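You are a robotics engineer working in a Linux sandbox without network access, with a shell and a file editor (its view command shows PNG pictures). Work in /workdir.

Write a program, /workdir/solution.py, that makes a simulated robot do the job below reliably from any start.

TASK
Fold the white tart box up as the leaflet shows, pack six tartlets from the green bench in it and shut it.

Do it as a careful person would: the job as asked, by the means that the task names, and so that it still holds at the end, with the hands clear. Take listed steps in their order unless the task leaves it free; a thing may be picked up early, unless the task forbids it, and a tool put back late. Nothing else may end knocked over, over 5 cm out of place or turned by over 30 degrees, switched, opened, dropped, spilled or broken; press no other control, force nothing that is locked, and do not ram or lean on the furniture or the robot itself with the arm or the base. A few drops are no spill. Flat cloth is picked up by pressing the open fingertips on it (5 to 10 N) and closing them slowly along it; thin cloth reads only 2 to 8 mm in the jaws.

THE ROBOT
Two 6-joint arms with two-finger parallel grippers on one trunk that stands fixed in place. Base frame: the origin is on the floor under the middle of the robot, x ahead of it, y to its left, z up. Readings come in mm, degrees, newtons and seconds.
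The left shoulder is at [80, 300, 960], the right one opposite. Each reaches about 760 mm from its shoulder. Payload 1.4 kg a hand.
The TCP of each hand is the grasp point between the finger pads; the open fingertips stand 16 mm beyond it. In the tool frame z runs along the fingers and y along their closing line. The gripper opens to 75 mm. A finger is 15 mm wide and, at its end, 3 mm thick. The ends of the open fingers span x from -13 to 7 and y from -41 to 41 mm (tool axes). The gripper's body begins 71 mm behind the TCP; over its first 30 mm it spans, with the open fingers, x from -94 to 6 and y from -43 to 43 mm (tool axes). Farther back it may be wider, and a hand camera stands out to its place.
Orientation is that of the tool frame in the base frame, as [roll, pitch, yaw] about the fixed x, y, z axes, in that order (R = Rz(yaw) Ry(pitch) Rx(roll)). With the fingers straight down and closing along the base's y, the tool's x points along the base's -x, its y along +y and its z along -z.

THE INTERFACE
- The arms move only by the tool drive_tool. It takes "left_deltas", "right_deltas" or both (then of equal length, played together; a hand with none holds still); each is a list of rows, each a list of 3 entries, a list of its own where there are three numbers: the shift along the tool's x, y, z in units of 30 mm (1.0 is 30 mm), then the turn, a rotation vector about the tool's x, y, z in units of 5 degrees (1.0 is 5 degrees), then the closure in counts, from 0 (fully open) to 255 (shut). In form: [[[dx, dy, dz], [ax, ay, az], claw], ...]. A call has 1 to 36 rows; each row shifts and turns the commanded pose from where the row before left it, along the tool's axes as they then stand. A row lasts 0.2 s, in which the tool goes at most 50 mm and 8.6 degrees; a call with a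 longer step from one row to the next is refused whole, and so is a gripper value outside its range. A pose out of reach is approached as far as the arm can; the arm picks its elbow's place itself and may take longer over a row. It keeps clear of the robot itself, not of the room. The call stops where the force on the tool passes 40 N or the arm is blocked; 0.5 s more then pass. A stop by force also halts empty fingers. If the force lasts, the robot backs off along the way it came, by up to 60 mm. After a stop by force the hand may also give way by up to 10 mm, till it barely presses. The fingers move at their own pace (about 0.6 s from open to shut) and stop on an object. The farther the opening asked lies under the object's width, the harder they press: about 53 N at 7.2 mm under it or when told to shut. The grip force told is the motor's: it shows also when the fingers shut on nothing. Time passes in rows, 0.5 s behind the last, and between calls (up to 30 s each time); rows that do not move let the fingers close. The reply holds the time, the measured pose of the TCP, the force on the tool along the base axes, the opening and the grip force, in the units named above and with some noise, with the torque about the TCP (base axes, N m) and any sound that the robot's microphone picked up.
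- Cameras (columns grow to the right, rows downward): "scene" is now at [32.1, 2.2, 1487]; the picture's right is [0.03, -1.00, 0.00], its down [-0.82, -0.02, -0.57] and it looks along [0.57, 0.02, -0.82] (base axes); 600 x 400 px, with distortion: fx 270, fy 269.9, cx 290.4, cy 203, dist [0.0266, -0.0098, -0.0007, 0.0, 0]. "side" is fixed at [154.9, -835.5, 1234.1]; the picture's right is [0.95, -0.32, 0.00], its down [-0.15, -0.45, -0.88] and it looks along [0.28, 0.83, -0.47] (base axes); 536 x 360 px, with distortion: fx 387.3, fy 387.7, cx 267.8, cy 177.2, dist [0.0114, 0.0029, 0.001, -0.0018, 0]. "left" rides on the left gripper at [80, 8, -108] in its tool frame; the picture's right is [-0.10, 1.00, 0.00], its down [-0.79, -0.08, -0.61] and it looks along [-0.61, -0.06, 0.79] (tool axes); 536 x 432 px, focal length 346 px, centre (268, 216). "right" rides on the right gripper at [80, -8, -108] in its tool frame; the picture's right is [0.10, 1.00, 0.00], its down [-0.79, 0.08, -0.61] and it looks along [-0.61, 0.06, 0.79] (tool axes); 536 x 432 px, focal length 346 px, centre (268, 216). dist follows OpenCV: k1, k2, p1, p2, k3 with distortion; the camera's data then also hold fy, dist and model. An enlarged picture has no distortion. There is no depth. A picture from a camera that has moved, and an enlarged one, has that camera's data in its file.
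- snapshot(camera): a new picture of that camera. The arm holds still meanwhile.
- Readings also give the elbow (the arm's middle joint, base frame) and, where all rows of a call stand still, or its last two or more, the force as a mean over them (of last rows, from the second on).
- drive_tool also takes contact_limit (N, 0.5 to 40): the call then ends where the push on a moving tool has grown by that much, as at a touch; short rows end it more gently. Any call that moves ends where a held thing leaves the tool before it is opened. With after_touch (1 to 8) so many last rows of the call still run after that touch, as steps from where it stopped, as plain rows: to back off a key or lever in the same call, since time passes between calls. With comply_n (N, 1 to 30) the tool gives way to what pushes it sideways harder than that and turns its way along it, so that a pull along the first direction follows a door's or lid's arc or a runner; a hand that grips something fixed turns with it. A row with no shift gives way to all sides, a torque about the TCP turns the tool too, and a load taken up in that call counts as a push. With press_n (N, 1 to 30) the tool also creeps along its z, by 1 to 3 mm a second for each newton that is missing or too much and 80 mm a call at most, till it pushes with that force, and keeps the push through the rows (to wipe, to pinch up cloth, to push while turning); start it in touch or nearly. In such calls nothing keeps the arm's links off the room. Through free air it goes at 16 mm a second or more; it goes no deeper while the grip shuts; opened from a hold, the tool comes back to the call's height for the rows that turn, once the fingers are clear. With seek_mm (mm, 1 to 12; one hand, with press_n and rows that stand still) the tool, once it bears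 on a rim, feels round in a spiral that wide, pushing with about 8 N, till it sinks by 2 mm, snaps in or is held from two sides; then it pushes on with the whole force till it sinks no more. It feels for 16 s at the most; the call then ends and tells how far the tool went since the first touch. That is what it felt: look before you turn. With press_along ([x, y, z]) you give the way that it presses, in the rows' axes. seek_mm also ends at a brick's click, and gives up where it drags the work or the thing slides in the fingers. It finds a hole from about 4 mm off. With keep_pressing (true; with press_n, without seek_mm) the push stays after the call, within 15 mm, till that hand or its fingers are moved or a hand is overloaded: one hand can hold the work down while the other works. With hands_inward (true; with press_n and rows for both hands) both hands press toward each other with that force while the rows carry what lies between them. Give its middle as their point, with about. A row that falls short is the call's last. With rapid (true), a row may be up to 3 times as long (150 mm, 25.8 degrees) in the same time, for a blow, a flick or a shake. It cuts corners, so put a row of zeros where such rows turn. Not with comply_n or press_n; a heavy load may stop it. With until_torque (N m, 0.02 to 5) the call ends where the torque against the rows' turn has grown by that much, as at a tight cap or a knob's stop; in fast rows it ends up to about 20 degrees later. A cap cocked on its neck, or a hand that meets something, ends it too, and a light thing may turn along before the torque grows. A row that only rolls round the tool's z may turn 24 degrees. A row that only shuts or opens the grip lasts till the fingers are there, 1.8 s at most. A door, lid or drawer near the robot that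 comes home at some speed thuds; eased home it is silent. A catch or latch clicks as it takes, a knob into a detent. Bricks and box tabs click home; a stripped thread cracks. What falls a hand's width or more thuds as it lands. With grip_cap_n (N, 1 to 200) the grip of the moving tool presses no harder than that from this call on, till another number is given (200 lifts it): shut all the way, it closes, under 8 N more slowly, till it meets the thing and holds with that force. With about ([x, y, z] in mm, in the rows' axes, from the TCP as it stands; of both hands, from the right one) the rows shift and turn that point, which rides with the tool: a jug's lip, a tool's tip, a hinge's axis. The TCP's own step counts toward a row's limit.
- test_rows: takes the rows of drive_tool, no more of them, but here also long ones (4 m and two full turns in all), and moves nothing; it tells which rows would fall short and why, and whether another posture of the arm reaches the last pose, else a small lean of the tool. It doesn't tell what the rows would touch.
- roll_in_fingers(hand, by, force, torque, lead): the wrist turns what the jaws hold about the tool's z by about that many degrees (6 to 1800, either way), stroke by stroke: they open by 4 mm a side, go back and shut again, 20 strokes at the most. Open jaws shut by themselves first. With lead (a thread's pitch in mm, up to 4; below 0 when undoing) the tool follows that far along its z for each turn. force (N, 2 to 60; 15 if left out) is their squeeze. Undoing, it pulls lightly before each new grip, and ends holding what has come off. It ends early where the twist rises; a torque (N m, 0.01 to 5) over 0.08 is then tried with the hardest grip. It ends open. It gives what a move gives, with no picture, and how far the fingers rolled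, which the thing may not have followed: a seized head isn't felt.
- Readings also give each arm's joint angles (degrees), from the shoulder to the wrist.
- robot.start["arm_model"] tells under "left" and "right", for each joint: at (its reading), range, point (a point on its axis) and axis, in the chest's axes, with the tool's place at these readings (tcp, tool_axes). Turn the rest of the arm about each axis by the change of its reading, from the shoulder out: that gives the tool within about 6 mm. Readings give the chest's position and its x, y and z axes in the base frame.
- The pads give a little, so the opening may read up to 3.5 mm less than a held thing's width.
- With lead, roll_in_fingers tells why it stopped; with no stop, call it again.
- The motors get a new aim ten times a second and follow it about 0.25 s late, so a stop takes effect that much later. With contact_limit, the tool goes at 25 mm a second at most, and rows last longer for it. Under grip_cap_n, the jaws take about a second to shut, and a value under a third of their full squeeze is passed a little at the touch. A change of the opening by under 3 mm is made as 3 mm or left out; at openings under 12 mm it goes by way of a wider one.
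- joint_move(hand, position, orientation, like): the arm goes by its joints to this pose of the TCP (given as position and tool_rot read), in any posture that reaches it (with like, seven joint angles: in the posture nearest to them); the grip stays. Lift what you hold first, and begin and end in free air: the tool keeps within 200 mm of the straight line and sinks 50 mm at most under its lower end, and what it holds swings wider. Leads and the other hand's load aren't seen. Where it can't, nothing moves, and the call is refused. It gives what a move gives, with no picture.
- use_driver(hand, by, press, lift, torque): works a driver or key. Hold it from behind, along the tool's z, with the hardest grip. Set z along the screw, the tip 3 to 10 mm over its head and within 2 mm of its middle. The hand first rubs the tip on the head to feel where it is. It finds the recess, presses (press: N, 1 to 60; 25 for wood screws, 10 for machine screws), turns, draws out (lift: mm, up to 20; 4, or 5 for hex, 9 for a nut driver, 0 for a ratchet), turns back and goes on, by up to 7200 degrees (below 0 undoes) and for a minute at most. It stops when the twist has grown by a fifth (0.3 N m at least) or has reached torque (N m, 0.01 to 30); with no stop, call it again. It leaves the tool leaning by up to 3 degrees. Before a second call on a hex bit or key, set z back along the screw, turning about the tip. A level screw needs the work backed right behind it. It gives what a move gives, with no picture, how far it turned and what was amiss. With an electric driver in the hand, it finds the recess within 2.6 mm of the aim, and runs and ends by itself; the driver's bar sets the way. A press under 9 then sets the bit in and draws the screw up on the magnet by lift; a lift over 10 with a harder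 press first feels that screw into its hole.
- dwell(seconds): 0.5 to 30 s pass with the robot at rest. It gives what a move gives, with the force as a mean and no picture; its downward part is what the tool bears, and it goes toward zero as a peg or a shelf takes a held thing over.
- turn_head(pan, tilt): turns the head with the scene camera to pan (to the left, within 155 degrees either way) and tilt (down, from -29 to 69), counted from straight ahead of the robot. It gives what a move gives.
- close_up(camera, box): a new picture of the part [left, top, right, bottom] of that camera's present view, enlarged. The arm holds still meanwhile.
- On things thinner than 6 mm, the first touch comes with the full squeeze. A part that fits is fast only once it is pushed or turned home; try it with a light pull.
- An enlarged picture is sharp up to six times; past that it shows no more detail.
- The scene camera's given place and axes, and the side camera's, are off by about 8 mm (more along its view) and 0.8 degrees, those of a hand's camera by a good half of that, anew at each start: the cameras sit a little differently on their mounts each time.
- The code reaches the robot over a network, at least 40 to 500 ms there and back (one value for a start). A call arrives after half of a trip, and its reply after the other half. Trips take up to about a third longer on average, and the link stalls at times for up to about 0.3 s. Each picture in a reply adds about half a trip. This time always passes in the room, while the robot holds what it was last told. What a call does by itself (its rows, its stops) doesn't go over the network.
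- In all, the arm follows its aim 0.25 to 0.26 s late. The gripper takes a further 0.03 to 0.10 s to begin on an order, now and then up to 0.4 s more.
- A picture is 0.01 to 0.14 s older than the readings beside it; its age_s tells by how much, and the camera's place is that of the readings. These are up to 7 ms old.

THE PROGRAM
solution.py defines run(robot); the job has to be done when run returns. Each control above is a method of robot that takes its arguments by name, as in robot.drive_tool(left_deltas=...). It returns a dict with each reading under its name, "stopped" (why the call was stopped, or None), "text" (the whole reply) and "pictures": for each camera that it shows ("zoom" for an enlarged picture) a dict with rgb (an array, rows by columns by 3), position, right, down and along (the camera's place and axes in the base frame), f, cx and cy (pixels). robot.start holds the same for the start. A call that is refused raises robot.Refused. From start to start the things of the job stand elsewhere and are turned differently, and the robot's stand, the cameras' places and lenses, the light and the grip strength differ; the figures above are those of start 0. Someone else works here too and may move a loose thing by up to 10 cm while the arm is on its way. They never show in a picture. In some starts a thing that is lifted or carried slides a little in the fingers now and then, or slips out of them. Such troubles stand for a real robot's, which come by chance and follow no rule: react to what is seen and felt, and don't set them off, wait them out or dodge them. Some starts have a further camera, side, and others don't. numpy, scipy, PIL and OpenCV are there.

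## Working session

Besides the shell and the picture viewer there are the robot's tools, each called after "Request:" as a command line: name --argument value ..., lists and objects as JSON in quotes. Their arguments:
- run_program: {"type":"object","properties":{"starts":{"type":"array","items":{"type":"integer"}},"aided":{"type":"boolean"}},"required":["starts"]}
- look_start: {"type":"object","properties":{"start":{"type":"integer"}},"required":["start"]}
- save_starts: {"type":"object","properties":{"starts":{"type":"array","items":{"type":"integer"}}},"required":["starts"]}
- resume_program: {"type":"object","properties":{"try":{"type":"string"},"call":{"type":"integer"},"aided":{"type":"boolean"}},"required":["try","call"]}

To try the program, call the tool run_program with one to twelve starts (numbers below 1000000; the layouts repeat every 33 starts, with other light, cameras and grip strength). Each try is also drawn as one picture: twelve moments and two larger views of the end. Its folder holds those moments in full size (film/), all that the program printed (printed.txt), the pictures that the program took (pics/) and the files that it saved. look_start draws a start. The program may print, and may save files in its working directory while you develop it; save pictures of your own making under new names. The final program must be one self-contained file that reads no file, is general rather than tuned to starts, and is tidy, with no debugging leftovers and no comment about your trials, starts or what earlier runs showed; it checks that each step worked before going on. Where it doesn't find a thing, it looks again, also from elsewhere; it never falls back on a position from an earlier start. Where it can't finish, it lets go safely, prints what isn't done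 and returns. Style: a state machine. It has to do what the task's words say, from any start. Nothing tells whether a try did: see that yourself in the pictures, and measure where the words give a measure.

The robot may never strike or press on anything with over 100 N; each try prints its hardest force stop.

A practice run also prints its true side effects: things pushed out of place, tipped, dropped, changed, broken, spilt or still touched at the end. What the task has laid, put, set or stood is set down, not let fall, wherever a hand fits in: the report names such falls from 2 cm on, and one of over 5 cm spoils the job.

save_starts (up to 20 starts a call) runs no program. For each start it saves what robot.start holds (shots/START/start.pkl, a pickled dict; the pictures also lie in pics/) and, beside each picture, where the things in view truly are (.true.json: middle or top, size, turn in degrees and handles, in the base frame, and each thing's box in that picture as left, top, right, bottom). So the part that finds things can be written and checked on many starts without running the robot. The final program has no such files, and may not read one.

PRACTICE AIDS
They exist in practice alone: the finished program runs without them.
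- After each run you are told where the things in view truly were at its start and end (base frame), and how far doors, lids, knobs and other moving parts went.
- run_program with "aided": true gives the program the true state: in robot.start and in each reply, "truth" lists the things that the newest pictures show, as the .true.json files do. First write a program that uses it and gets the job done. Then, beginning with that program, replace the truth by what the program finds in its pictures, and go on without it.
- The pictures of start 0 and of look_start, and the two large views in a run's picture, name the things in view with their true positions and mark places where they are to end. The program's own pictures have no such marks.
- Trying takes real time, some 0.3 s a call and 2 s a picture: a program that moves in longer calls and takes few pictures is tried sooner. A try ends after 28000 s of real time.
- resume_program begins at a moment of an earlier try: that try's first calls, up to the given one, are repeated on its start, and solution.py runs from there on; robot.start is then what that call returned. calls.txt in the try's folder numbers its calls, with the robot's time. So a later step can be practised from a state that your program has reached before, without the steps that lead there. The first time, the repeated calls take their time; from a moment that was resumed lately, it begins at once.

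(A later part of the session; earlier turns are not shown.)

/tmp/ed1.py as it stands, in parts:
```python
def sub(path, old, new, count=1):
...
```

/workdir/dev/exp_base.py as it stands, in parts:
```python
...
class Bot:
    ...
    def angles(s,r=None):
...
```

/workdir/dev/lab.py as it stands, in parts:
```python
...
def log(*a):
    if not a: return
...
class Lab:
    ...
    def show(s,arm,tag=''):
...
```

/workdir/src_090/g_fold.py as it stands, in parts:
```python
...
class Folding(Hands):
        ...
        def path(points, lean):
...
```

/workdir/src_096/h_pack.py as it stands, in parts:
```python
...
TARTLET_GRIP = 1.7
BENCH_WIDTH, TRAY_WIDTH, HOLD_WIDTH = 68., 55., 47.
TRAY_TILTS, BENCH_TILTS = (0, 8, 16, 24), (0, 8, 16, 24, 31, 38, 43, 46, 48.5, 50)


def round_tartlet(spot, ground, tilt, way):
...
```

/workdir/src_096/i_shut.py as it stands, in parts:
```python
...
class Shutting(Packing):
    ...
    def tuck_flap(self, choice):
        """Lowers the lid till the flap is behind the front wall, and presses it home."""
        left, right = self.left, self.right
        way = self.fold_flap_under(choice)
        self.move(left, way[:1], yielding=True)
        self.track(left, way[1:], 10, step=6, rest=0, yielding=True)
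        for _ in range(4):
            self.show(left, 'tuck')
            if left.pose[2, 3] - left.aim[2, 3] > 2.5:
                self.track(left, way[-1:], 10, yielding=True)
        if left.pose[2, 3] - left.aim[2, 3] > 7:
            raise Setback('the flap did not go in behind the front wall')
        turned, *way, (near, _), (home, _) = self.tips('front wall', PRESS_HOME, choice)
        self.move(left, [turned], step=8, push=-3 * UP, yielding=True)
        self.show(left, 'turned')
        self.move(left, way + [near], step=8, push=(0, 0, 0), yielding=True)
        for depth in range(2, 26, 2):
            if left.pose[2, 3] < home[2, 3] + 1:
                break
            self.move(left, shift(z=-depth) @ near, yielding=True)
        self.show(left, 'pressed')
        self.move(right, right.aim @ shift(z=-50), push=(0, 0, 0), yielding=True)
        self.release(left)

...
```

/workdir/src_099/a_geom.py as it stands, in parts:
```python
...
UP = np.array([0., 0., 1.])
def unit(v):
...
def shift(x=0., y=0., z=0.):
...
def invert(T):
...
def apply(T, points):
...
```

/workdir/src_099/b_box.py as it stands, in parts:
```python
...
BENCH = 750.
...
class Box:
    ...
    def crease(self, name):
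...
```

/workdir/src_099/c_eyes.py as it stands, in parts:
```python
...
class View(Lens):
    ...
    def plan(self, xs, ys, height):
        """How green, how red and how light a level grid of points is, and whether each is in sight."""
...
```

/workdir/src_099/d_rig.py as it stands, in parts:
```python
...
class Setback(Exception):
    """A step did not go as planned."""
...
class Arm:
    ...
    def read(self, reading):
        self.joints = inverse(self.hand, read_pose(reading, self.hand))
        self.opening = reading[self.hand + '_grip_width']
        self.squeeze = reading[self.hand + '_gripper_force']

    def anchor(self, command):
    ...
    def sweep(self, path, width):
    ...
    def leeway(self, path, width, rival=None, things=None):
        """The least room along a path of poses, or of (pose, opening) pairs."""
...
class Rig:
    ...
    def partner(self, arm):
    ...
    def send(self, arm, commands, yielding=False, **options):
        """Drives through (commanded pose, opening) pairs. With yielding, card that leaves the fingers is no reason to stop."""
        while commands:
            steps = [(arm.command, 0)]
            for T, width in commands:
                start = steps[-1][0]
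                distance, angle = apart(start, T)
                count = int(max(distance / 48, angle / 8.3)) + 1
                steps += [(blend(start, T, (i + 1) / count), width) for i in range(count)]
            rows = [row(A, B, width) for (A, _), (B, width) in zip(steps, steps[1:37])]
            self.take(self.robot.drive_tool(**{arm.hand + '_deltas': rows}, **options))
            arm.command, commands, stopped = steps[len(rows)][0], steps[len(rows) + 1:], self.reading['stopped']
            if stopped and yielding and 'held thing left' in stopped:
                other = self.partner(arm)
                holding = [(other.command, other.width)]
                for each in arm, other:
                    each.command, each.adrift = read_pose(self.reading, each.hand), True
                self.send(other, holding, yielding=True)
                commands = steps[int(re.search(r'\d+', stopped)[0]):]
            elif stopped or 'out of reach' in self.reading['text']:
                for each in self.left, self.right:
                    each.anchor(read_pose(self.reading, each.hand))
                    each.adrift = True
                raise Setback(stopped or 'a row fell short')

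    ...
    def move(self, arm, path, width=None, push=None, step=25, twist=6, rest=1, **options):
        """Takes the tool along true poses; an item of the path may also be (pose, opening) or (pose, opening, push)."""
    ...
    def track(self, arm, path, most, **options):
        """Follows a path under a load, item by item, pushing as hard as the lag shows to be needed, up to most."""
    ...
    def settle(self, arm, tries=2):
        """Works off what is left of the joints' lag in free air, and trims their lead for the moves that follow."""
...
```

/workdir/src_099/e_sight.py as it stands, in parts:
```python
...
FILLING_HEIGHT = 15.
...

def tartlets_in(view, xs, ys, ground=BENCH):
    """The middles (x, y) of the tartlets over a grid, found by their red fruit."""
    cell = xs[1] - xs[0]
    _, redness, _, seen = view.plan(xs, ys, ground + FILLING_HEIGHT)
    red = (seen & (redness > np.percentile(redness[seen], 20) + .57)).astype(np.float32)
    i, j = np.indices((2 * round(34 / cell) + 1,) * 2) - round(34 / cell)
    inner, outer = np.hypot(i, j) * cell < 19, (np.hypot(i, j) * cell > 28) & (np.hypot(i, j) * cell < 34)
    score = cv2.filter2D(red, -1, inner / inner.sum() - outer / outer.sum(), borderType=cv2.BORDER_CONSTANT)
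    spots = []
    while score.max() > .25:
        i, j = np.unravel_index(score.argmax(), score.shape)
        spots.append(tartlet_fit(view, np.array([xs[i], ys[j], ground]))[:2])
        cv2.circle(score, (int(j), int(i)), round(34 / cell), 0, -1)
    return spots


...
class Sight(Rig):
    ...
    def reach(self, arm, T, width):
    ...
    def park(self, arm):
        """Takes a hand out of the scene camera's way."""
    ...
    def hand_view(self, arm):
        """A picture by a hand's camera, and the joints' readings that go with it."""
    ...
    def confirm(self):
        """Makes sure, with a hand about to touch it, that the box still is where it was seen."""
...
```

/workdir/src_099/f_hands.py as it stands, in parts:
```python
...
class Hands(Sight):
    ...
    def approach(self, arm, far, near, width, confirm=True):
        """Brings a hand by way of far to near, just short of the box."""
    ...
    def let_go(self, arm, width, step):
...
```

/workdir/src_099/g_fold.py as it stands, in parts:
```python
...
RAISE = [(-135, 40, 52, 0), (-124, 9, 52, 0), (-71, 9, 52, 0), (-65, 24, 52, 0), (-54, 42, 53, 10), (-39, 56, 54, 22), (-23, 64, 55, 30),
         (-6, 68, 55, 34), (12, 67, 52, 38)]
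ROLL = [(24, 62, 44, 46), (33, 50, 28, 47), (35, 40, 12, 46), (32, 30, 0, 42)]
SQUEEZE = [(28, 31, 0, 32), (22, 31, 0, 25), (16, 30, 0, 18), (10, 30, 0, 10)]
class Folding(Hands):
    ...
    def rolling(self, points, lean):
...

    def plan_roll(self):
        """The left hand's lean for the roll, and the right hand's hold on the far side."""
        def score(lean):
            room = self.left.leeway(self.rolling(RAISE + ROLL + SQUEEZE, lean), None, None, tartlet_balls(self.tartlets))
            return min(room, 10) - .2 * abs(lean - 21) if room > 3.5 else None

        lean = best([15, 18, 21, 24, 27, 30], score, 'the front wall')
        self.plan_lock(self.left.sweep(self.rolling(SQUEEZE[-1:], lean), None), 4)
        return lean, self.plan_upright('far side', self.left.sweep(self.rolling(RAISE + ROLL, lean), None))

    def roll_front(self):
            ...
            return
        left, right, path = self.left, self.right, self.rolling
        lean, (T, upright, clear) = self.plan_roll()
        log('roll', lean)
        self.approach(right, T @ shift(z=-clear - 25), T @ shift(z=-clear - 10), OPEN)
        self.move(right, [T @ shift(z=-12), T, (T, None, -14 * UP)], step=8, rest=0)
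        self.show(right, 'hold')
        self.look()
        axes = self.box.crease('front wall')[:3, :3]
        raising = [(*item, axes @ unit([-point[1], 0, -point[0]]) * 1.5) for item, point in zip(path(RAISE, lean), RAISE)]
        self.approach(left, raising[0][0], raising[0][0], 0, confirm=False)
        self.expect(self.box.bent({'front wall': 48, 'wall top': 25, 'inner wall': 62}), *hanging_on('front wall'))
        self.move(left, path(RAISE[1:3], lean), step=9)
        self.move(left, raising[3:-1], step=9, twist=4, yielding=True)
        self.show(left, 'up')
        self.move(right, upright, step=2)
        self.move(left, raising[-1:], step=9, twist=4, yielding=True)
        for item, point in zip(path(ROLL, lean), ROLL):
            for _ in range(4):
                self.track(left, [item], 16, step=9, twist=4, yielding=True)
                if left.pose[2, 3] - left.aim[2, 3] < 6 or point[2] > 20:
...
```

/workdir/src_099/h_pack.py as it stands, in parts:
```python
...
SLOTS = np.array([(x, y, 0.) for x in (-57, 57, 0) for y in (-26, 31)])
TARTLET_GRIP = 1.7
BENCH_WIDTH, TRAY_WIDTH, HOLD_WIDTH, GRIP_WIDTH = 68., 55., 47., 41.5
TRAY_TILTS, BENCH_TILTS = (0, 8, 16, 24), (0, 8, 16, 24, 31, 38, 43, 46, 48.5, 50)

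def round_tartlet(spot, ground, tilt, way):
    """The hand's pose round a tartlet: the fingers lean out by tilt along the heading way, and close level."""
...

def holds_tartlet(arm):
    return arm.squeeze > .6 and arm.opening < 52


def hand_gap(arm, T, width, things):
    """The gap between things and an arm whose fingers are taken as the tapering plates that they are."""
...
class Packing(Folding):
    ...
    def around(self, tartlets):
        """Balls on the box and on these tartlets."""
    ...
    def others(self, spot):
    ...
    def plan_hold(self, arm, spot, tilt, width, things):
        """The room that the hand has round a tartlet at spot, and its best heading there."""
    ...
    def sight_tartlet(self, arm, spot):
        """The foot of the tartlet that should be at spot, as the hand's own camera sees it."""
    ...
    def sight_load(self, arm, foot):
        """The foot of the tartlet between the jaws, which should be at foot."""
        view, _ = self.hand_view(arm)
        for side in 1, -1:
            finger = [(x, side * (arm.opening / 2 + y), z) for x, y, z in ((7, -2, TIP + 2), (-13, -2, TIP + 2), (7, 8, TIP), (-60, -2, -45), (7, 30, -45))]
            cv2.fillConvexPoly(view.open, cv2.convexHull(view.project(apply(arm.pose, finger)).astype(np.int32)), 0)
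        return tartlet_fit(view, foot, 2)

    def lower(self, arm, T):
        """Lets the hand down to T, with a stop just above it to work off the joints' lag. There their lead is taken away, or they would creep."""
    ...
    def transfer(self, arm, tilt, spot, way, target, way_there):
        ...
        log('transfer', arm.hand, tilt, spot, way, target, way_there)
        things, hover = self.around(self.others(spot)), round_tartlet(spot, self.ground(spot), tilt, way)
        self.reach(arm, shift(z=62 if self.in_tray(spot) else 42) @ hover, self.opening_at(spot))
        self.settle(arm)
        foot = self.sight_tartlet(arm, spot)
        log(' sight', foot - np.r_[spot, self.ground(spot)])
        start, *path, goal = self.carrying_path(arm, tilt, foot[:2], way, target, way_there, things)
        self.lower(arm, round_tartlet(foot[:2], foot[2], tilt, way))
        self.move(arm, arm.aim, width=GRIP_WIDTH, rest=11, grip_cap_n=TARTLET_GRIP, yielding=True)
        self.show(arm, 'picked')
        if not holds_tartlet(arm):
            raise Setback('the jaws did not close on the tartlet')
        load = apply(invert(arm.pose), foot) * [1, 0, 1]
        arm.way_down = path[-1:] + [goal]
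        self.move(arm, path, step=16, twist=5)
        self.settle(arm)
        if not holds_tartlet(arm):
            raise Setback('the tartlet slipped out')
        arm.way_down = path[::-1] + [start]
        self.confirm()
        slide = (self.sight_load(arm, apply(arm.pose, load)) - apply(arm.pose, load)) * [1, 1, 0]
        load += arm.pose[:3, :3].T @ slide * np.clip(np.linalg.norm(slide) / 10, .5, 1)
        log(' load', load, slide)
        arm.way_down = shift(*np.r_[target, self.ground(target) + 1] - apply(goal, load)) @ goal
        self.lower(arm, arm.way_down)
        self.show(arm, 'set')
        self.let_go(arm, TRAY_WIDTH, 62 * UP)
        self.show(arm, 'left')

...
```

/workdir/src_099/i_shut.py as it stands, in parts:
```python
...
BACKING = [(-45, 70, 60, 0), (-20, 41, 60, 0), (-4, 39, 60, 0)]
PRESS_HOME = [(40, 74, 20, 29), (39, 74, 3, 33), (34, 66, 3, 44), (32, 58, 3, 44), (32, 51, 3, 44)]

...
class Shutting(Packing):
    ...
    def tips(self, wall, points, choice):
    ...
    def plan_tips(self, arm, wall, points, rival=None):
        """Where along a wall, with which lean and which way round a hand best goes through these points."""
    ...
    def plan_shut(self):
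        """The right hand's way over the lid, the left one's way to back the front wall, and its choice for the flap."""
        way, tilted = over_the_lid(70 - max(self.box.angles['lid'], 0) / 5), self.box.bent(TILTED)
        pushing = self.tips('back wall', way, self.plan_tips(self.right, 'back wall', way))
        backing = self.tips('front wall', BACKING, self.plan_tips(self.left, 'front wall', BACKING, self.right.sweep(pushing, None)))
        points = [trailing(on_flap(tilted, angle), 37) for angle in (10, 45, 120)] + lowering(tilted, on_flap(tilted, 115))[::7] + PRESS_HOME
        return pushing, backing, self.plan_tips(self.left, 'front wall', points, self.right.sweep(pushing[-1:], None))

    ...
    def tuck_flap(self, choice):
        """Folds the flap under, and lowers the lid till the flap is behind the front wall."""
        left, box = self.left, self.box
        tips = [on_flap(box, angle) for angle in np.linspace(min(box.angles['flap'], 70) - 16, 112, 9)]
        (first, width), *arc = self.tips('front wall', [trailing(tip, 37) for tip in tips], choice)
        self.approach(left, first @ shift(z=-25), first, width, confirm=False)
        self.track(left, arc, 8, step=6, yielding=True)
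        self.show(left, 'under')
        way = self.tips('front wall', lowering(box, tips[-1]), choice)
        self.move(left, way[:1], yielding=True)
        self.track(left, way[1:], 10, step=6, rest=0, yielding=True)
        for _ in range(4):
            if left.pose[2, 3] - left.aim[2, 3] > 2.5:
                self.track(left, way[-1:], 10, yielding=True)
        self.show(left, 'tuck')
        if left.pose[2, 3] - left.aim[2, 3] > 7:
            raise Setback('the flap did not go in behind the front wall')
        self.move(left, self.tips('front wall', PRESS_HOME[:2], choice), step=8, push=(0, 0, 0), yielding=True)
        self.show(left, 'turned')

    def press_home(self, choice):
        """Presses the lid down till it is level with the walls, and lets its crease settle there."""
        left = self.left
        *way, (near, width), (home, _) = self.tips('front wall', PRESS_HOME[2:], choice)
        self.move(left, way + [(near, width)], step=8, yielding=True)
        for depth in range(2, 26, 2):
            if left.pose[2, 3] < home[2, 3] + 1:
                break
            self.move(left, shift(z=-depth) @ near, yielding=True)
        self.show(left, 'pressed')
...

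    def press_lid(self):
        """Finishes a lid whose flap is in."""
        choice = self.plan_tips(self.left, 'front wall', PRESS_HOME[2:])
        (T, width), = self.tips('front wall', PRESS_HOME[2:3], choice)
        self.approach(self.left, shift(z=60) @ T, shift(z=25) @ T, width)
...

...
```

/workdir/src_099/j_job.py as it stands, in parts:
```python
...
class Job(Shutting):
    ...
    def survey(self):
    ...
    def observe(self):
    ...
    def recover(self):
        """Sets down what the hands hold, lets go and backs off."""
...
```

```bash
cd /workdir
python3 - <<'EOF'
exec(open('/tmp/ed1.py').read())
h='src/h_pack.py'
sub(h,"TARTLET_GRIP = 1.7\nBENCH_WIDTH, TRAY_WIDTH, HOLD_WIDTH, GRIP_WIDTH = 68., 55., 47., 41.5\n","BENCH_WIDTH, TRAY_WIDTH, HOLD_WIDTH = 68., 55., 47.\n# The jaws close on a tartlet to a set opening, where its crust presses back with 1 to 3 N. A short last step keeps them from overshooting.\nGRIP_WIDTHS = (48.7, 44.6)\n")
sub(h,'''def holds_tartlet(arm):
    return arm.squeeze > .6 and arm.opening < 52


''','')
sub(h,'''        self.move(arm, arm.aim, width=GRIP_WIDTH, rest=11, grip_cap_n=TARTLET_GRIP, yielding=True)
        self.show(arm, 'picked')
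        if not holds_tartlet(arm):
            raise Setback('the jaws did not close on the tartlet')
''','''        for width in GRIP_WIDTHS:
            self.move(arm, arm.aim, width=width, yielding=True)
        self.show(arm, 'picked')
''')
sub(h,'''        self.move(arm, path, step=16, twist=5)
        self.settle(arm)
        if not holds_tartlet(arm):
            raise Setback('the tartlet slipped out')
        arm.way_down = path[::-1] + [start]
        self.confirm()
        slide = (self.sight_load(arm, apply(arm.pose, load)) - apply(arm.pose, load)) * [1, 1, 0]
''','''        self.move(arm, path, step=16, twist=5, yielding=True)
        self.settle(arm)
        slide = (self.sight_load(arm, apply(arm.pose, load)) - apply(arm.pose, load)) * [1, 1, 0]
        arm.way_down = path[::-1] + [start]
        self.confirm()
''')
sub(h,'''        view, _ = self.hand_view(arm)
        for side in 1, -1:
''','''        view, _ = self.hand_view(arm)
        _, redness, _, seen = view.plan(foot[0] + np.arange(-60, 61.), foot[1] + np.arange(-60, 61.), foot[2] + FILLING_HEIGHT)
        log(' red', 100 * fruit_in(redness, seen)[48:73, 48:73].mean())
        if fruit_in(redness, seen)[48:73, 48:73].mean() < .2:
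            raise Setback('there is no tartlet between the jaws')
        for side in 1, -1:
''')
e='src/e_sight.py'
sub(e,'''def tartlets_in(view, xs, ys, ground=BENCH):''','''def fruit_in(redness, seen):
    return (seen & (redness > np.percentile(redness[seen], 20) + .57)).astype(np.float32)


def tartlets_in(view, xs, ys, ground=BENCH):''')
sub(e,'''    red = (seen & (redness > np.percentile(redness[seen], 20) + .57)).astype(np.float32)
''','''    red = fruit_in(redness, seen)
''')
d='src/d_rig.py'
sub(d,'''        """Drives through (commanded pose, opening) pairs. With yielding, card that leaves the fingers is no reason to stop."""
        while commands:''','''        """Drives through (commanded pose, opening) pairs. A grip that gives is no reason to stop if it is the other hand's, or with yielding."""
        other = self.partner(arm)
        while commands:''')
sub(d,'''            if stopped and yielding and 'held thing left' in stopped:
                other = self.partner(arm)
''','''            if stopped and 'held thing left' in stopped and (yielding or other.hand in stopped):
''')
sub(d,'''        self.squeeze = reading[self.hand + '_gripper_force']
''','')
g='src/g_fold.py'
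sub(g,'''ROLL = [(24''','''RAISE_AGAIN = [(-60, 85, 50, 56), (-45, 75, 50, 56), (-30, 68, 50, 56), (10, 69, 50, 56), (17, 69, 50, 56), (26, 70, 48, 54)]
ROLL = [(24''')
sub(g,'''    def plan_roll(self):
        """The left hand's lean for the roll, and the right hand's hold on the far side."""
        def score(lean):
            room = self.left.leeway(self.rolling(RAISE + ROLL + SQUEEZE, lean)''','''    def raising(self):
        return RAISE if self.box.angles['front wall'] < 30 else RAISE_AGAIN

    def plan_roll(self):
        """The left hand's lean for the roll, and the right hand's hold on the far side."""
        def score(lean):
            room = self.left.leeway(self.rolling(self.raising() + ROLL + SQUEEZE, lean)''')
sub(g,"self.left.sweep(self.rolling(RAISE + ROLL, lean), None))","self.left.sweep(self.rolling(self.raising() + ROLL, lean), None))")
sub(g,'''        axes = self.box.crease('front wall')[:3, :3]
        raising = [(*item, axes @ unit([-point[1], 0, -point[0]]) * 1.5) for item, point in zip(path(RAISE, lean), RAISE)]
''','''        axes, way = self.box.crease('front wall')[:3, :3], self.raising()
        raising = [(*item, axes @ unit([-point[1], 0, -point[0]]) * 1.5) for item, point in zip(path(way, lean), way)]
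''')
sub(g,"self.approach(left, raising[0][0], raising[0][0], 0, confirm=False)","self.approach(left, raising[0][0], raising[0][0], raising[0][1], confirm=False)")
sub(g,"self.move(left, path(RAISE[1:3], lean), step=9)","self.move(left, path(way[1:3], lean), step=9)")
i='src/i_shut.py'
sub(i,"PRESS_HOME = [(40, 74, 20, 29), (39, 74, 3, 33), (34, 66, 3, 44), (32, 58, 3, 44), (32, 51, 3, 44)]",
"TURN_UP = [(40, 72, 36, 29), (41, 68, 27, 29), (38, 64, 12, 36)]\nPRESS_HOME = [(34, 62, 3, 44), (32, 58, 3, 44), (32, 51, 3, 44)]")
sub(i,"[::7] + PRESS_HOME\n","[::7] + TURN_UP + PRESS_HOME\n")
sub(i,'''        self.move(left, self.tips('front wall', PRESS_HOME[:2], choice), step=8, push=(0, 0, 0), yielding=True)
        self.show(left, 'turned')
''','''        for item in self.tips('front wall', TURN_UP, choice):
            self.track(left, [item], 10, step=8, yielding=True)
            self.show(left, 'turned')
''')
sub(i,'''self.tips('front wall', PRESS_HOME[2:], choice)
        self.move(left, way + [(near, width)], step=8, yielding=True)
''','''self.tips('front wall', PRESS_HOME, choice)
        self.track(left, way + [(near, width)], 6, step=8, yielding=True)
        self.show(left, 'near')
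''')
sub(i,"self.plan_tips(self.left, 'front wall', PRESS_HOME[2:])","self.plan_tips(self.left, 'front wall', PRESS_HOME)")
sub(i,"PRESS_HOME[2:3]","PRESS_HOME[:1]")
EOF
grep -n "def plan" -A14 src/c_eyes.py | head -40; grep -n "squeeze" src/*.py dev/lab.py | grep -v '"""' | cut -c1-120
cat > dev/x.py <<'EOF'
class X(Lab,Job):
    def main(s):
        for _ in range(3):
            try: s.survey(); break
            except Setback: pass
        s.observe()
        dice=np.random.default_rng(1)
        for spot in list(s.tartlets):
            things=s.around(s.others(spot)); plans=[]
            for arm in s.left,s.right:
                for tilt in (0,8,16,24,31,38,43):
                    room,way=s.plan_hold(arm,spot,tilt,68,things)
                    if room>2: plans.append((min(room,6)-tilt/30,len(plans),arm,tilt,way))
            if not plans: continue
            _,_,arm,tilt,way=max(plans)
            try:
                s.reach(arm,shift(z=42)@round_tartlet(spot,BENCH,tilt,way),68); s.settle(arm)
                foot=s.sight_tartlet(arm,spot); T=round_tartlet(foot[:2],foot[2],tilt,way); s.lower(arm,T)
                out=[]
                for i in range(22):
                    s.move(arm,[(arm.aim,(55,68)[i%2])]*2+[T@shift(y=dice.uniform(-2,2))],rest=0,yielding=True)
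                    for width in GRIP_WIDTHS: s.move(arm,arm.aim,width=width,yielding=True)
                    out.append(f"{arm.opening:.1f}/{s.reading[arm.hand+'_gripper_force']:.1f}")
                load=apply(invert(arm.pose),foot)*[1,0,1]
                s.move(arm,shift(z=18)@T,step=16,yielding=True); s.settle(arm); s.show(arm,'left'); s.sight_load(arm,apply(arm.pose,load))
                s.lower(arm,shift(z=1)@T)
                log('E',arm.hand,tilt,spot,' '.join(out))
                s.let_go(arm,60,62*UP); s.park(arm)
            except Setback as e:
                log('setback',e); s.recover(); s.park(arm)
EOF
sh dev/mk.sh
```

```text
101:    def plan(self, xs, ys, height):
102-        """How green, how red and how light a level grid of points is, and whether each is in sight."""
103-        uv = self.project(np.stack(np.meshgrid(xs, ys, height, indexing='ij'), -1)[:, :, 0])
104-        red, green, blue = sample(self.colour, uv).transpose(2, 0, 1)
105-        return green - (red + blue) / 2, red - green, green, sample(self.open, uv) > .5
106-
107-    def hide(self, balls):
108-        for *middle, radius in balls:
109-            depth = (middle - self.camera[:3, 3]) @ self.camera[:3, 2]
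110-            if depth > radius:
111-                cv2.circle(self.open, self.project(np.array(middle)).astype(int).tolist(), int(self.f * (radius + 7) / depth), 0, -1)
112-
113-    def rims(self, box):
114-        """The points of the box's rims that this camera sees, and how each of them should look."""
115-        motions = np.array([box.panel(name) for name in NAMES])
src/g_fold.py:274:        self.mark('squeezed')
```

Request:
run_program --starts '[1,8,14,19]' --aided true

```text
start 1: the program ran to its end; ended at 1024 s after 856 calls; force stops 0; side effects: none; picture: runs/102_start1/film.png
truly, at the start (base frame, mm): white tart box middle [448.0, -202.0, 751.0], turned 150.0 degrees; tartlet middle [623.0, 151.0, 760.0], turned 139.0 degrees; white tart box inside top [447.0, -204.0, 753.0], turned 150.0 degrees; tartlet middle [371.0, 73.0, 760.0], turned -89.0 degrees; tartlet middle [561.0, 40.0, 760.0], turned 91.0 degrees; tartlet middle [385.0, 154.0, 760.0], turned -71.0 degrees; tartlet middle [484.0, 44.0, 760.0], turned -24.0 degrees; tartlet middle [474.0, 154.0, 760.0], turned 26.0 degrees; white tart box right side middle [336.0, -138.0, 751.0], turned to 0.0 degrees (shut 90.0, open 0.0); white tart box right back ear middle [285.0, -228.0, 751.0], turned to 0.0 degrees (shut 90.0, open 0.0); white tart box right front ear middle [388.0, -47.0, 751.0], turned to -0.0 degrees (shut 90.0, open 0.0); white tart box back wall middle [396.0, -292.0, 751.0], turned to -0.0 degrees (shut 90.0, open 0.0); white tart box right lid wing middle [243.0, -322.0, 751.0], turned to 0.0 degrees (shut 90.0, open 0.0); white tart box front wall middle [499.0, -112.0, 751.0], turned to -0.0 degrees (shut 90.0, open 0.0); white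 tart box wall top middle [513.0, -88.0, 751.0], turned to -0.0 degrees (shut 90.0, open 0.0); white tart box inner wall middle [526.0, -64.0, 751.0], turned to -0.0 degrees (shut 90.0, open 0.0)
truly, at the end (base frame, mm): white tart box middle [448.0, -202.0, 751.0], turned 150.0 degrees; tartlet middle [484.0, 40.0, 760.0], turned -31.0 degrees; white tart box inside top [447.0, -204.0, 753.0], turned 150.0 degrees; tartlet middle [370.0, 75.0, 760.0], turned -82.0 degrees; tartlet middle [562.0, 41.0, 760.0], turned 91.0 degrees; tartlet middle [383.0, 154.0, 760.0], turned -72.0 degrees; tartlet middle [476.0, 153.0, 760.0], turned 26.0 degrees; tartlet middle [625.0, 152.0, 760.0], turned 138.0 degrees; white tart box lid flap middle [301.0, -460.0, 751.0], turned to 0.0 degrees (shut 90.0, open 0.0); white tart box lid middle [348.0, -378.0, 751.0], turned to -0.0 degrees (shut 90.0, open 0.0); white tart box right lid wing middle [243.0, -322.0, 751.0], turned to 0.0 degrees (shut 90.0, open 0.0); white tart box left lid wing middle [449.0, -439.0, 751.0], turned to 0.0 degrees (shut 90.0, open 0.0); white tart box back wall middle [396.0, -292.0, 751.0], turned to -0.0 degrees (shut 90.0, open 0.0); white tart box right back ear middle [285.0, -228.0, 751.0], turned to 0.0 degrees (shut 90.0, open 0.0); blue cooling block middle [325.0, 745.0, 785.0], turned 0.0 degrees; forked post middle [370.0, -780.0, 793.0], turned -90.0 degrees
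truly, parts that move: white tart box right side turns from 90 (shut) to 0 (open) degrees: 0 at the start, 0 to 0 on the way, 0 at the end; white tart box right back ear turns from 90 (shut) to 0 (open) degrees: 0 at the start, 0 to 0 on the way, 0 at the end; white tart box right front ear turns from 90 (shut) to 0 (open) degrees: -0 at the start, -0 to -0 on the way, -0 at the end; white tart box back wall turns from 90 (shut) to 0 (open) degrees: -0 at the start, -0 to -0 on the way, -0 at the end; white tart box right lid wing turns from 90 (shut) to 0 (open) degrees: 0 at the start, 0 to 0 on the way, 0 at the end; white tart box front wall turns from 90 (shut) to 0 (open) degrees: -0 at the start, -0 to -0 on the way, -0 at the end; white tart box wall top turns from 90 (shut) to 0 (open) degrees: -0 at the start, -0 to -0 on the way, -0 at the end; white tart box inner wall turns from 90 (shut) to 0 (open) degrees: -0 at the start, -0 to -0 on the way, -0 at the end

start 8: the program ran to its end; ended at 1299 s after 782 calls; force stops 0; side effects: tartlet broken; picture: runs/102_start8/film.png
truly, at the start (base frame, mm): white tart box middle [431.0, -85.0, 751.0], turned -175.0 degrees; tartlet middle [410.0, 164.0, 760.0], turned -93.0 degrees; white tart box inside top [432.0, -87.0, 753.0], turned -175.0 degrees; tartlet middle [369.0, 243.0, 760.0], turned -29.0 degrees; tartlet middle [496.0, 162.0, 760.0], turned -4.0 degrees; tartlet middle [609.0, 134.0, 760.0], turned 52.0 degrees; tartlet middle [622.0, 251.0, 760.0], turned 101.0 degrees; tartlet middle [453.0, 249.0, 760.0], turned 42.0 degrees; white tart box right side middle [303.0, -96.0, 751.0], turned to 0.0 degrees (shut 90.0, open 0.0); white tart box right back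 ear middle [312.0, -199.0, 751.0], turned to 0.0 degrees (shut 90.0, open 0.0); white tart box right front ear middle [294.0, 8.0, 751.0], turned to -0.0 degrees (shut 90.0, open 0.0); white tart box front wall middle [422.0, 18.0, 751.0], turned to -0.0 degrees (shut 90.0, open 0.0); white tart box back wall middle [441.0, -188.0, 751.0], turned to -0.0 degrees (shut 90.0, open 0.0); white tart box wall top middle [420.0, 46.0, 751.0], turned to -0.0 degrees (shut 90.0, open 0.0); white tart box inner wall middle [417.0, 73.0, 751.0], turned to -0.0 degrees (shut 90.0, open 0.0); white tart box right lid wing middle [332.0, -300.0, 751.0], turned to 0.0 degrees (shut 90.0, open 0.0)
truly, at the end (base frame, mm): white tart box middle [431.0, -85.0, 751.0], turned -175.0 degrees; tartlet middle [410.0, 166.0, 760.0], turned -94.0 degrees; white tart box inside top [432.0, -87.0, 753.0], turned -175.0 degrees; tartlet middle [370.0, 244.0, 760.0], turned -22.0 degrees; tartlet middle [498.0, 163.0, 760.0], turned -6.0 degrees; tartlet middle [611.0, 135.0, 760.0], turned 53.0 degrees; tartlet middle [624.0, 253.0, 760.0], turned 96.0 degrees; tartlet middle [454.0, 251.0, 760.0], turned 44.0 degrees; forked post middle [370.0, -680.0, 793.0], turned -90.0 degrees; white tart box right lid wing middle [332.0, -300.0, 751.0], turned to 0.0 degrees (shut 90.0, open 0.0); white tart box lid flap middle [457.0, -380.0, 751.0], turned to 0.0 degrees (shut 90.0, open 0.0); forked post middle [370.0, -750.0, 793.0], turned -90.0 degrees; apple ring middle [473.0, -656.0, 760.0], turned -90.0 degrees; white tart box lid middle [449.0, -287.0, 751.0], turned to 0.0 degrees (shut 90.0, open 0.0); white tart box right back ear middle [312.0, -199.0, 751.0], turned to 0.0 degrees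 (shut 90.0, open 0.0); apple ring middle [473.0, -744.0, 760.0], turned -90.0 degrees
truly, parts that move: white tart box right side turns from 90 (shut) to 0 (open) degrees: 0 at the start, 0 to 0 on the way, 0 at the end; white tart box right back ear turns from 90 (shut) to 0 (open) degrees: 0 at the start, 0 to 0 on the way, 0 at the end; white tart box right front ear turns from 90 (shut) to 0 (open) degrees: -0 at the start, -0 to -0 on the way, -0 at the end; white tart box front wall turns from 90 (shut) to 0 (open) degrees: -0 at the start, -0 to -0 on the way, -0 at the end; white tart box back wall turns from 90 (shut) to 0 (open) degrees: -0 at the start, -0 to -0 on the way, -0 at the end; white tart box wall top turns from 90 (shut) to 0 (open) degrees: -0 at the start, -0 to -0 on the way, -0 at the end; white tart box inner wall turns from 90 (shut) to 0 (open) degrees: -0 at the start, -0 to -0 on the way, -0 at the end; white tart box right lid wing turns from 90 (shut) to 0 (open) degrees: 0 at the start, 0 to 0 on the way, 0 at the end

start 14: the program ran to its end; ended at 1019 s after 822 calls; force stops 0; side effects: tartlet broken; picture: runs/102_start14/film.png
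truly, at the start (base frame, mm): white tart box middle [346.0, -171.0, 751.0], turned 150.0 degrees; tartlet middle [390.0, 75.0, 760.0], turned -10.0 degrees; white tart box inside top [346.0, -173.0, 753.0], turned 150.0 degrees; tartlet middle [476.0, 140.0, 760.0], turned 94.0 degrees; tartlet middle [295.0, 68.0, 760.0], turned -92.0 degrees; tartlet middle [560.0, 89.0, 760.0], turned 62.0 degrees; tartlet middle [375.0, 153.0, 760.0], turned 41.0 degrees; tartlet middle [290.0, 192.0, 760.0], turned -80.0 degrees; white tart box right side middle [235.0, -107.0, 751.0], turned to 0.0 degrees (shut 90.0, open 0.0); white tart box front wall middle [398.0, -81.0, 751.0], turned to -0.0 degrees (shut 90.0, open 0.0); white tart box right front ear middle [287.0, -16.0, 751.0], turned to -0.0 degrees (shut 90.0, open 0.0); white tart box wall top middle [412.0, -57.0, 751.0], turned to -0.0 degrees (shut 90.0, open 0.0); white tart box inner wall middle [425.0, -33.0, 751.0], turned to -0.0 degrees (shut 90.0, open 0.0); white tart box back wall middle [295.0, -261.0, 751.0], turned to -0.0 degrees (shut 90.0, open 0.0); white tart box right back ear middle [184.0, -197.0, 751.0], turned to 0.0 degrees (shut 90.0, open 0.0); white tart box left side middle [458.0, -235.0, 751.0], turned to 0.0 degrees (shut 90.0, open 0.0)
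truly, at the end (base frame, mm): white tart box middle [346.0, -171.0, 751.0], turned 150.0 degrees; tartlet middle [396.0, 76.0, 760.0], turned -5.0 degrees; white tart box inside top [346.0, -173.0, 753.0], turned 150.0 degrees; tartlet middle [478.0, 141.0, 760.0], turned 97.0 degrees; tartlet middle [297.0, 65.0, 760.0], turned -88.0 degrees; tartlet middle [568.0, 85.0, 760.0], turned 68.0 degrees; tartlet middle [376.0, 156.0, 760.0], turned 42.0 degrees; tartlet middle [293.0, 194.0, 760.0], turned -81.0 degrees; white tart box lid flap middle [199.0, -429.0, 751.0], turned to 0.0 degrees (shut 90.0, open 0.0); white tart box left lid wing middle [347.0, -408.0, 751.0], turned to 0.0 degrees (shut 90.0, open 0.0); white tart box lid middle [246.0, -347.0, 751.0], turned to -0.0 degrees (shut 90.0, open 0.0); white tart box right lid wing middle [142.0, -291.0, 751.0], turned to 0.0 degrees (shut 90.0, open 0.0); white tart box left back ear middle [407.0, -325.0, 751.0], turned to 0.0 degrees (shut 90.0, open 0.0); white tart box back wall middle [295.0, -261.0, 751.0], turned to -0.0 degrees (shut 90.0, open 0.0); blue cooling block middle [225.0, 745.0, 785.0], turned 0.0 degrees; forked post middle [270.0, -780.0, 793.0], turned -90.0 degrees
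truly, parts that move: white tart box right side turns from 90 (shut) to 0 (open) degrees: 0 at the start, 0 to 0 on the way, 0 at the end; white tart box front wall turns from 90 (shut) to 0 (open) degrees: -0 at the start, -0 to -0 on the way, -0 at the end; white tart box right front ear turns from 90 (shut) to 0 (open) degrees: -0 at the start, -0 to -0 on the way, -0 at the end; white tart box wall top turns from 90 (shut) to 0 (open) degrees: -0 at the start, -0 to -0 on the way, -0 at the end; white tart box inner wall turns from 90 (shut) to 0 (open) degrees: -0 at the start, -0 to -0 on the way, -0 at the end; white tart box back wall turns from 90 (shut) to 0 (open) degrees: -0 at the start, -0 to -0 on the way, -0 at the end; white tart box right back ear turns from 90 (shut) to 0 (open) degrees: 0 at the start, 0 to 0 on the way, 0 at the end; white tart box left side turns from 90 (shut) to 0 (open) degrees: 0 at the start, 0 to 0 on the way, 0 at the end

start 19: the program ran to its end; ended at 1183 s after 849 calls; force stops 0; side effects: none; picture: runs/102_start19/film.png
truly, at the start (base frame, mm): white tart box middle [511.0, -299.0, 751.0], turned 156.0 degrees; tartlet middle [451.0, 75.0, 760.0], turned -56.0 degrees; white tart box inside top [511.0, -300.0, 753.0], turned 156.0 degrees; tartlet middle [619.0, 86.0, 760.0], turned 105.0 degrees; tartlet middle [615.0, -47.0, 760.0], turned 91.0 degrees; tartlet middle [538.0, 74.0, 760.0], turned 40.0 degrees; tartlet middle [450.0, -40.0, 760.0], turned -59.0 degrees; tartlet middle [533.0, -22.0, 760.0], turned -8.0 degrees; white tart box right side middle [394.0, -246.0, 751.0], turned to 0.0 degrees (shut 90.0, open 0.0); white tart box right front ear middle [437.0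, -150.0, 751.0], turned to -0.0 degrees (shut 90.0, open 0.0); white tart box right back ear middle [352.0, -340.0, 751.0], turned to 0.0 degrees (shut 90.0, open 0.0); white tart box front wall middle [554.0, -204.0, 751.0], turned to -0.0 degrees (shut 90.0, open 0.0); white tart box back wall middle [469.0, -393.0, 751.0], turned to -0.0 degrees (shut 90.0, open 0.0); white tart box wall top middle [566.0, -179.0, 751.0], turned to -0.0 degrees (shut 90.0, open 0.0); white tart box inner wall middle [577.0, -154.0, 751.0], turned to -0.0 degrees (shut 90.0, open 0.0); white tart box right lid wing middle [319.0, -437.0, 751.0], turned to 0.0 degrees (shut 90.0, open 0.0)
truly, at the end (base frame, mm): white tart box middle [511.0, -299.0, 751.0], turned 156.0 degrees; tartlet middle [451.0, 78.0, 760.0], turned -58.0 degrees; white tart box inside top [511.0, -300.0, 753.0], turned 156.0 degrees; tartlet middle [620.0, 89.0, 760.0], turned 102.0 degrees; tartlet middle [616.0, -50.0, 760.0], turned 90.0 degrees; tartlet middle [540.0, 70.0, 760.0], turned 50.0 degrees; tartlet middle [454.0, -42.0, 760.0], turned -61.0 degrees; tartlet middle [535.0, -25.0, 760.0], turned -4.0 degrees; white tart box right lid wing middle [319.0, -437.0, 751.0], turned to 0.0 degrees (shut 90.0, open 0.0); white tart box lid flap middle [390.0, -569.0, 751.0], turned to 0.0 degrees (shut 90.0, open 0.0); white tart box right back ear middle [352.0, -340.0, 751.0], turned to 0.0 degrees (shut 90.0, open 0.0); white tart box lid middle [428.0, -483.0, 751.0], turned to -0.0 degrees (shut 90.0, open 0.0); blue cooling block middle [375.0, 645.0, 785.0], turned 0.0 degrees; white tart box back wall middle [469.0, -393.0, 751.0], turned to -0.0 degrees (shut 90.0, open 0.0); white carrier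 base middle [170.0, 750.0, 805.0], turned 0.0 degrees; white tart box right side middle [394.0, -246.0, 751.0], turned to 0.0 degrees (shut 90.0, open 0.0)
truly, parts that move: white tart box right side turns from 90 (shut) to 0 (open) degrees: 0 at the start, 0 to 0 on the way, 0 at the end; white tart box right front ear turns from 90 (shut) to 0 (open) degrees: -0 at the start, -0 to -0 on the way, -0 at the end; white tart box right back ear turns from 90 (shut) to 0 (open) degrees: 0 at the start, 0 to 0 on the way, 0 at the end; white tart box front wall turns from 90 (shut) to 0 (open) degrees: -0 at the start, -0 to -0 on the way, -0 at the end; white tart box back wall turns from 90 (shut) to 0 (open) degrees: -0 at the start, -0 to -0 on the way, -0 at the end; white tart box wall top turns from 90 (shut) to 0 (open) degrees: -0 at the start, -0 to -0 on the way, -0 at the end; white tart box inner wall turns from 90 (shut) to 0 (open) degrees: -0 at the start, -0 to -0 on the way, -0 at the end; white tart box right lid wing turns from 90 (shut) to 0 (open) degrees: 0 at the start, 0 to 0 on the way, 0 at the end
```

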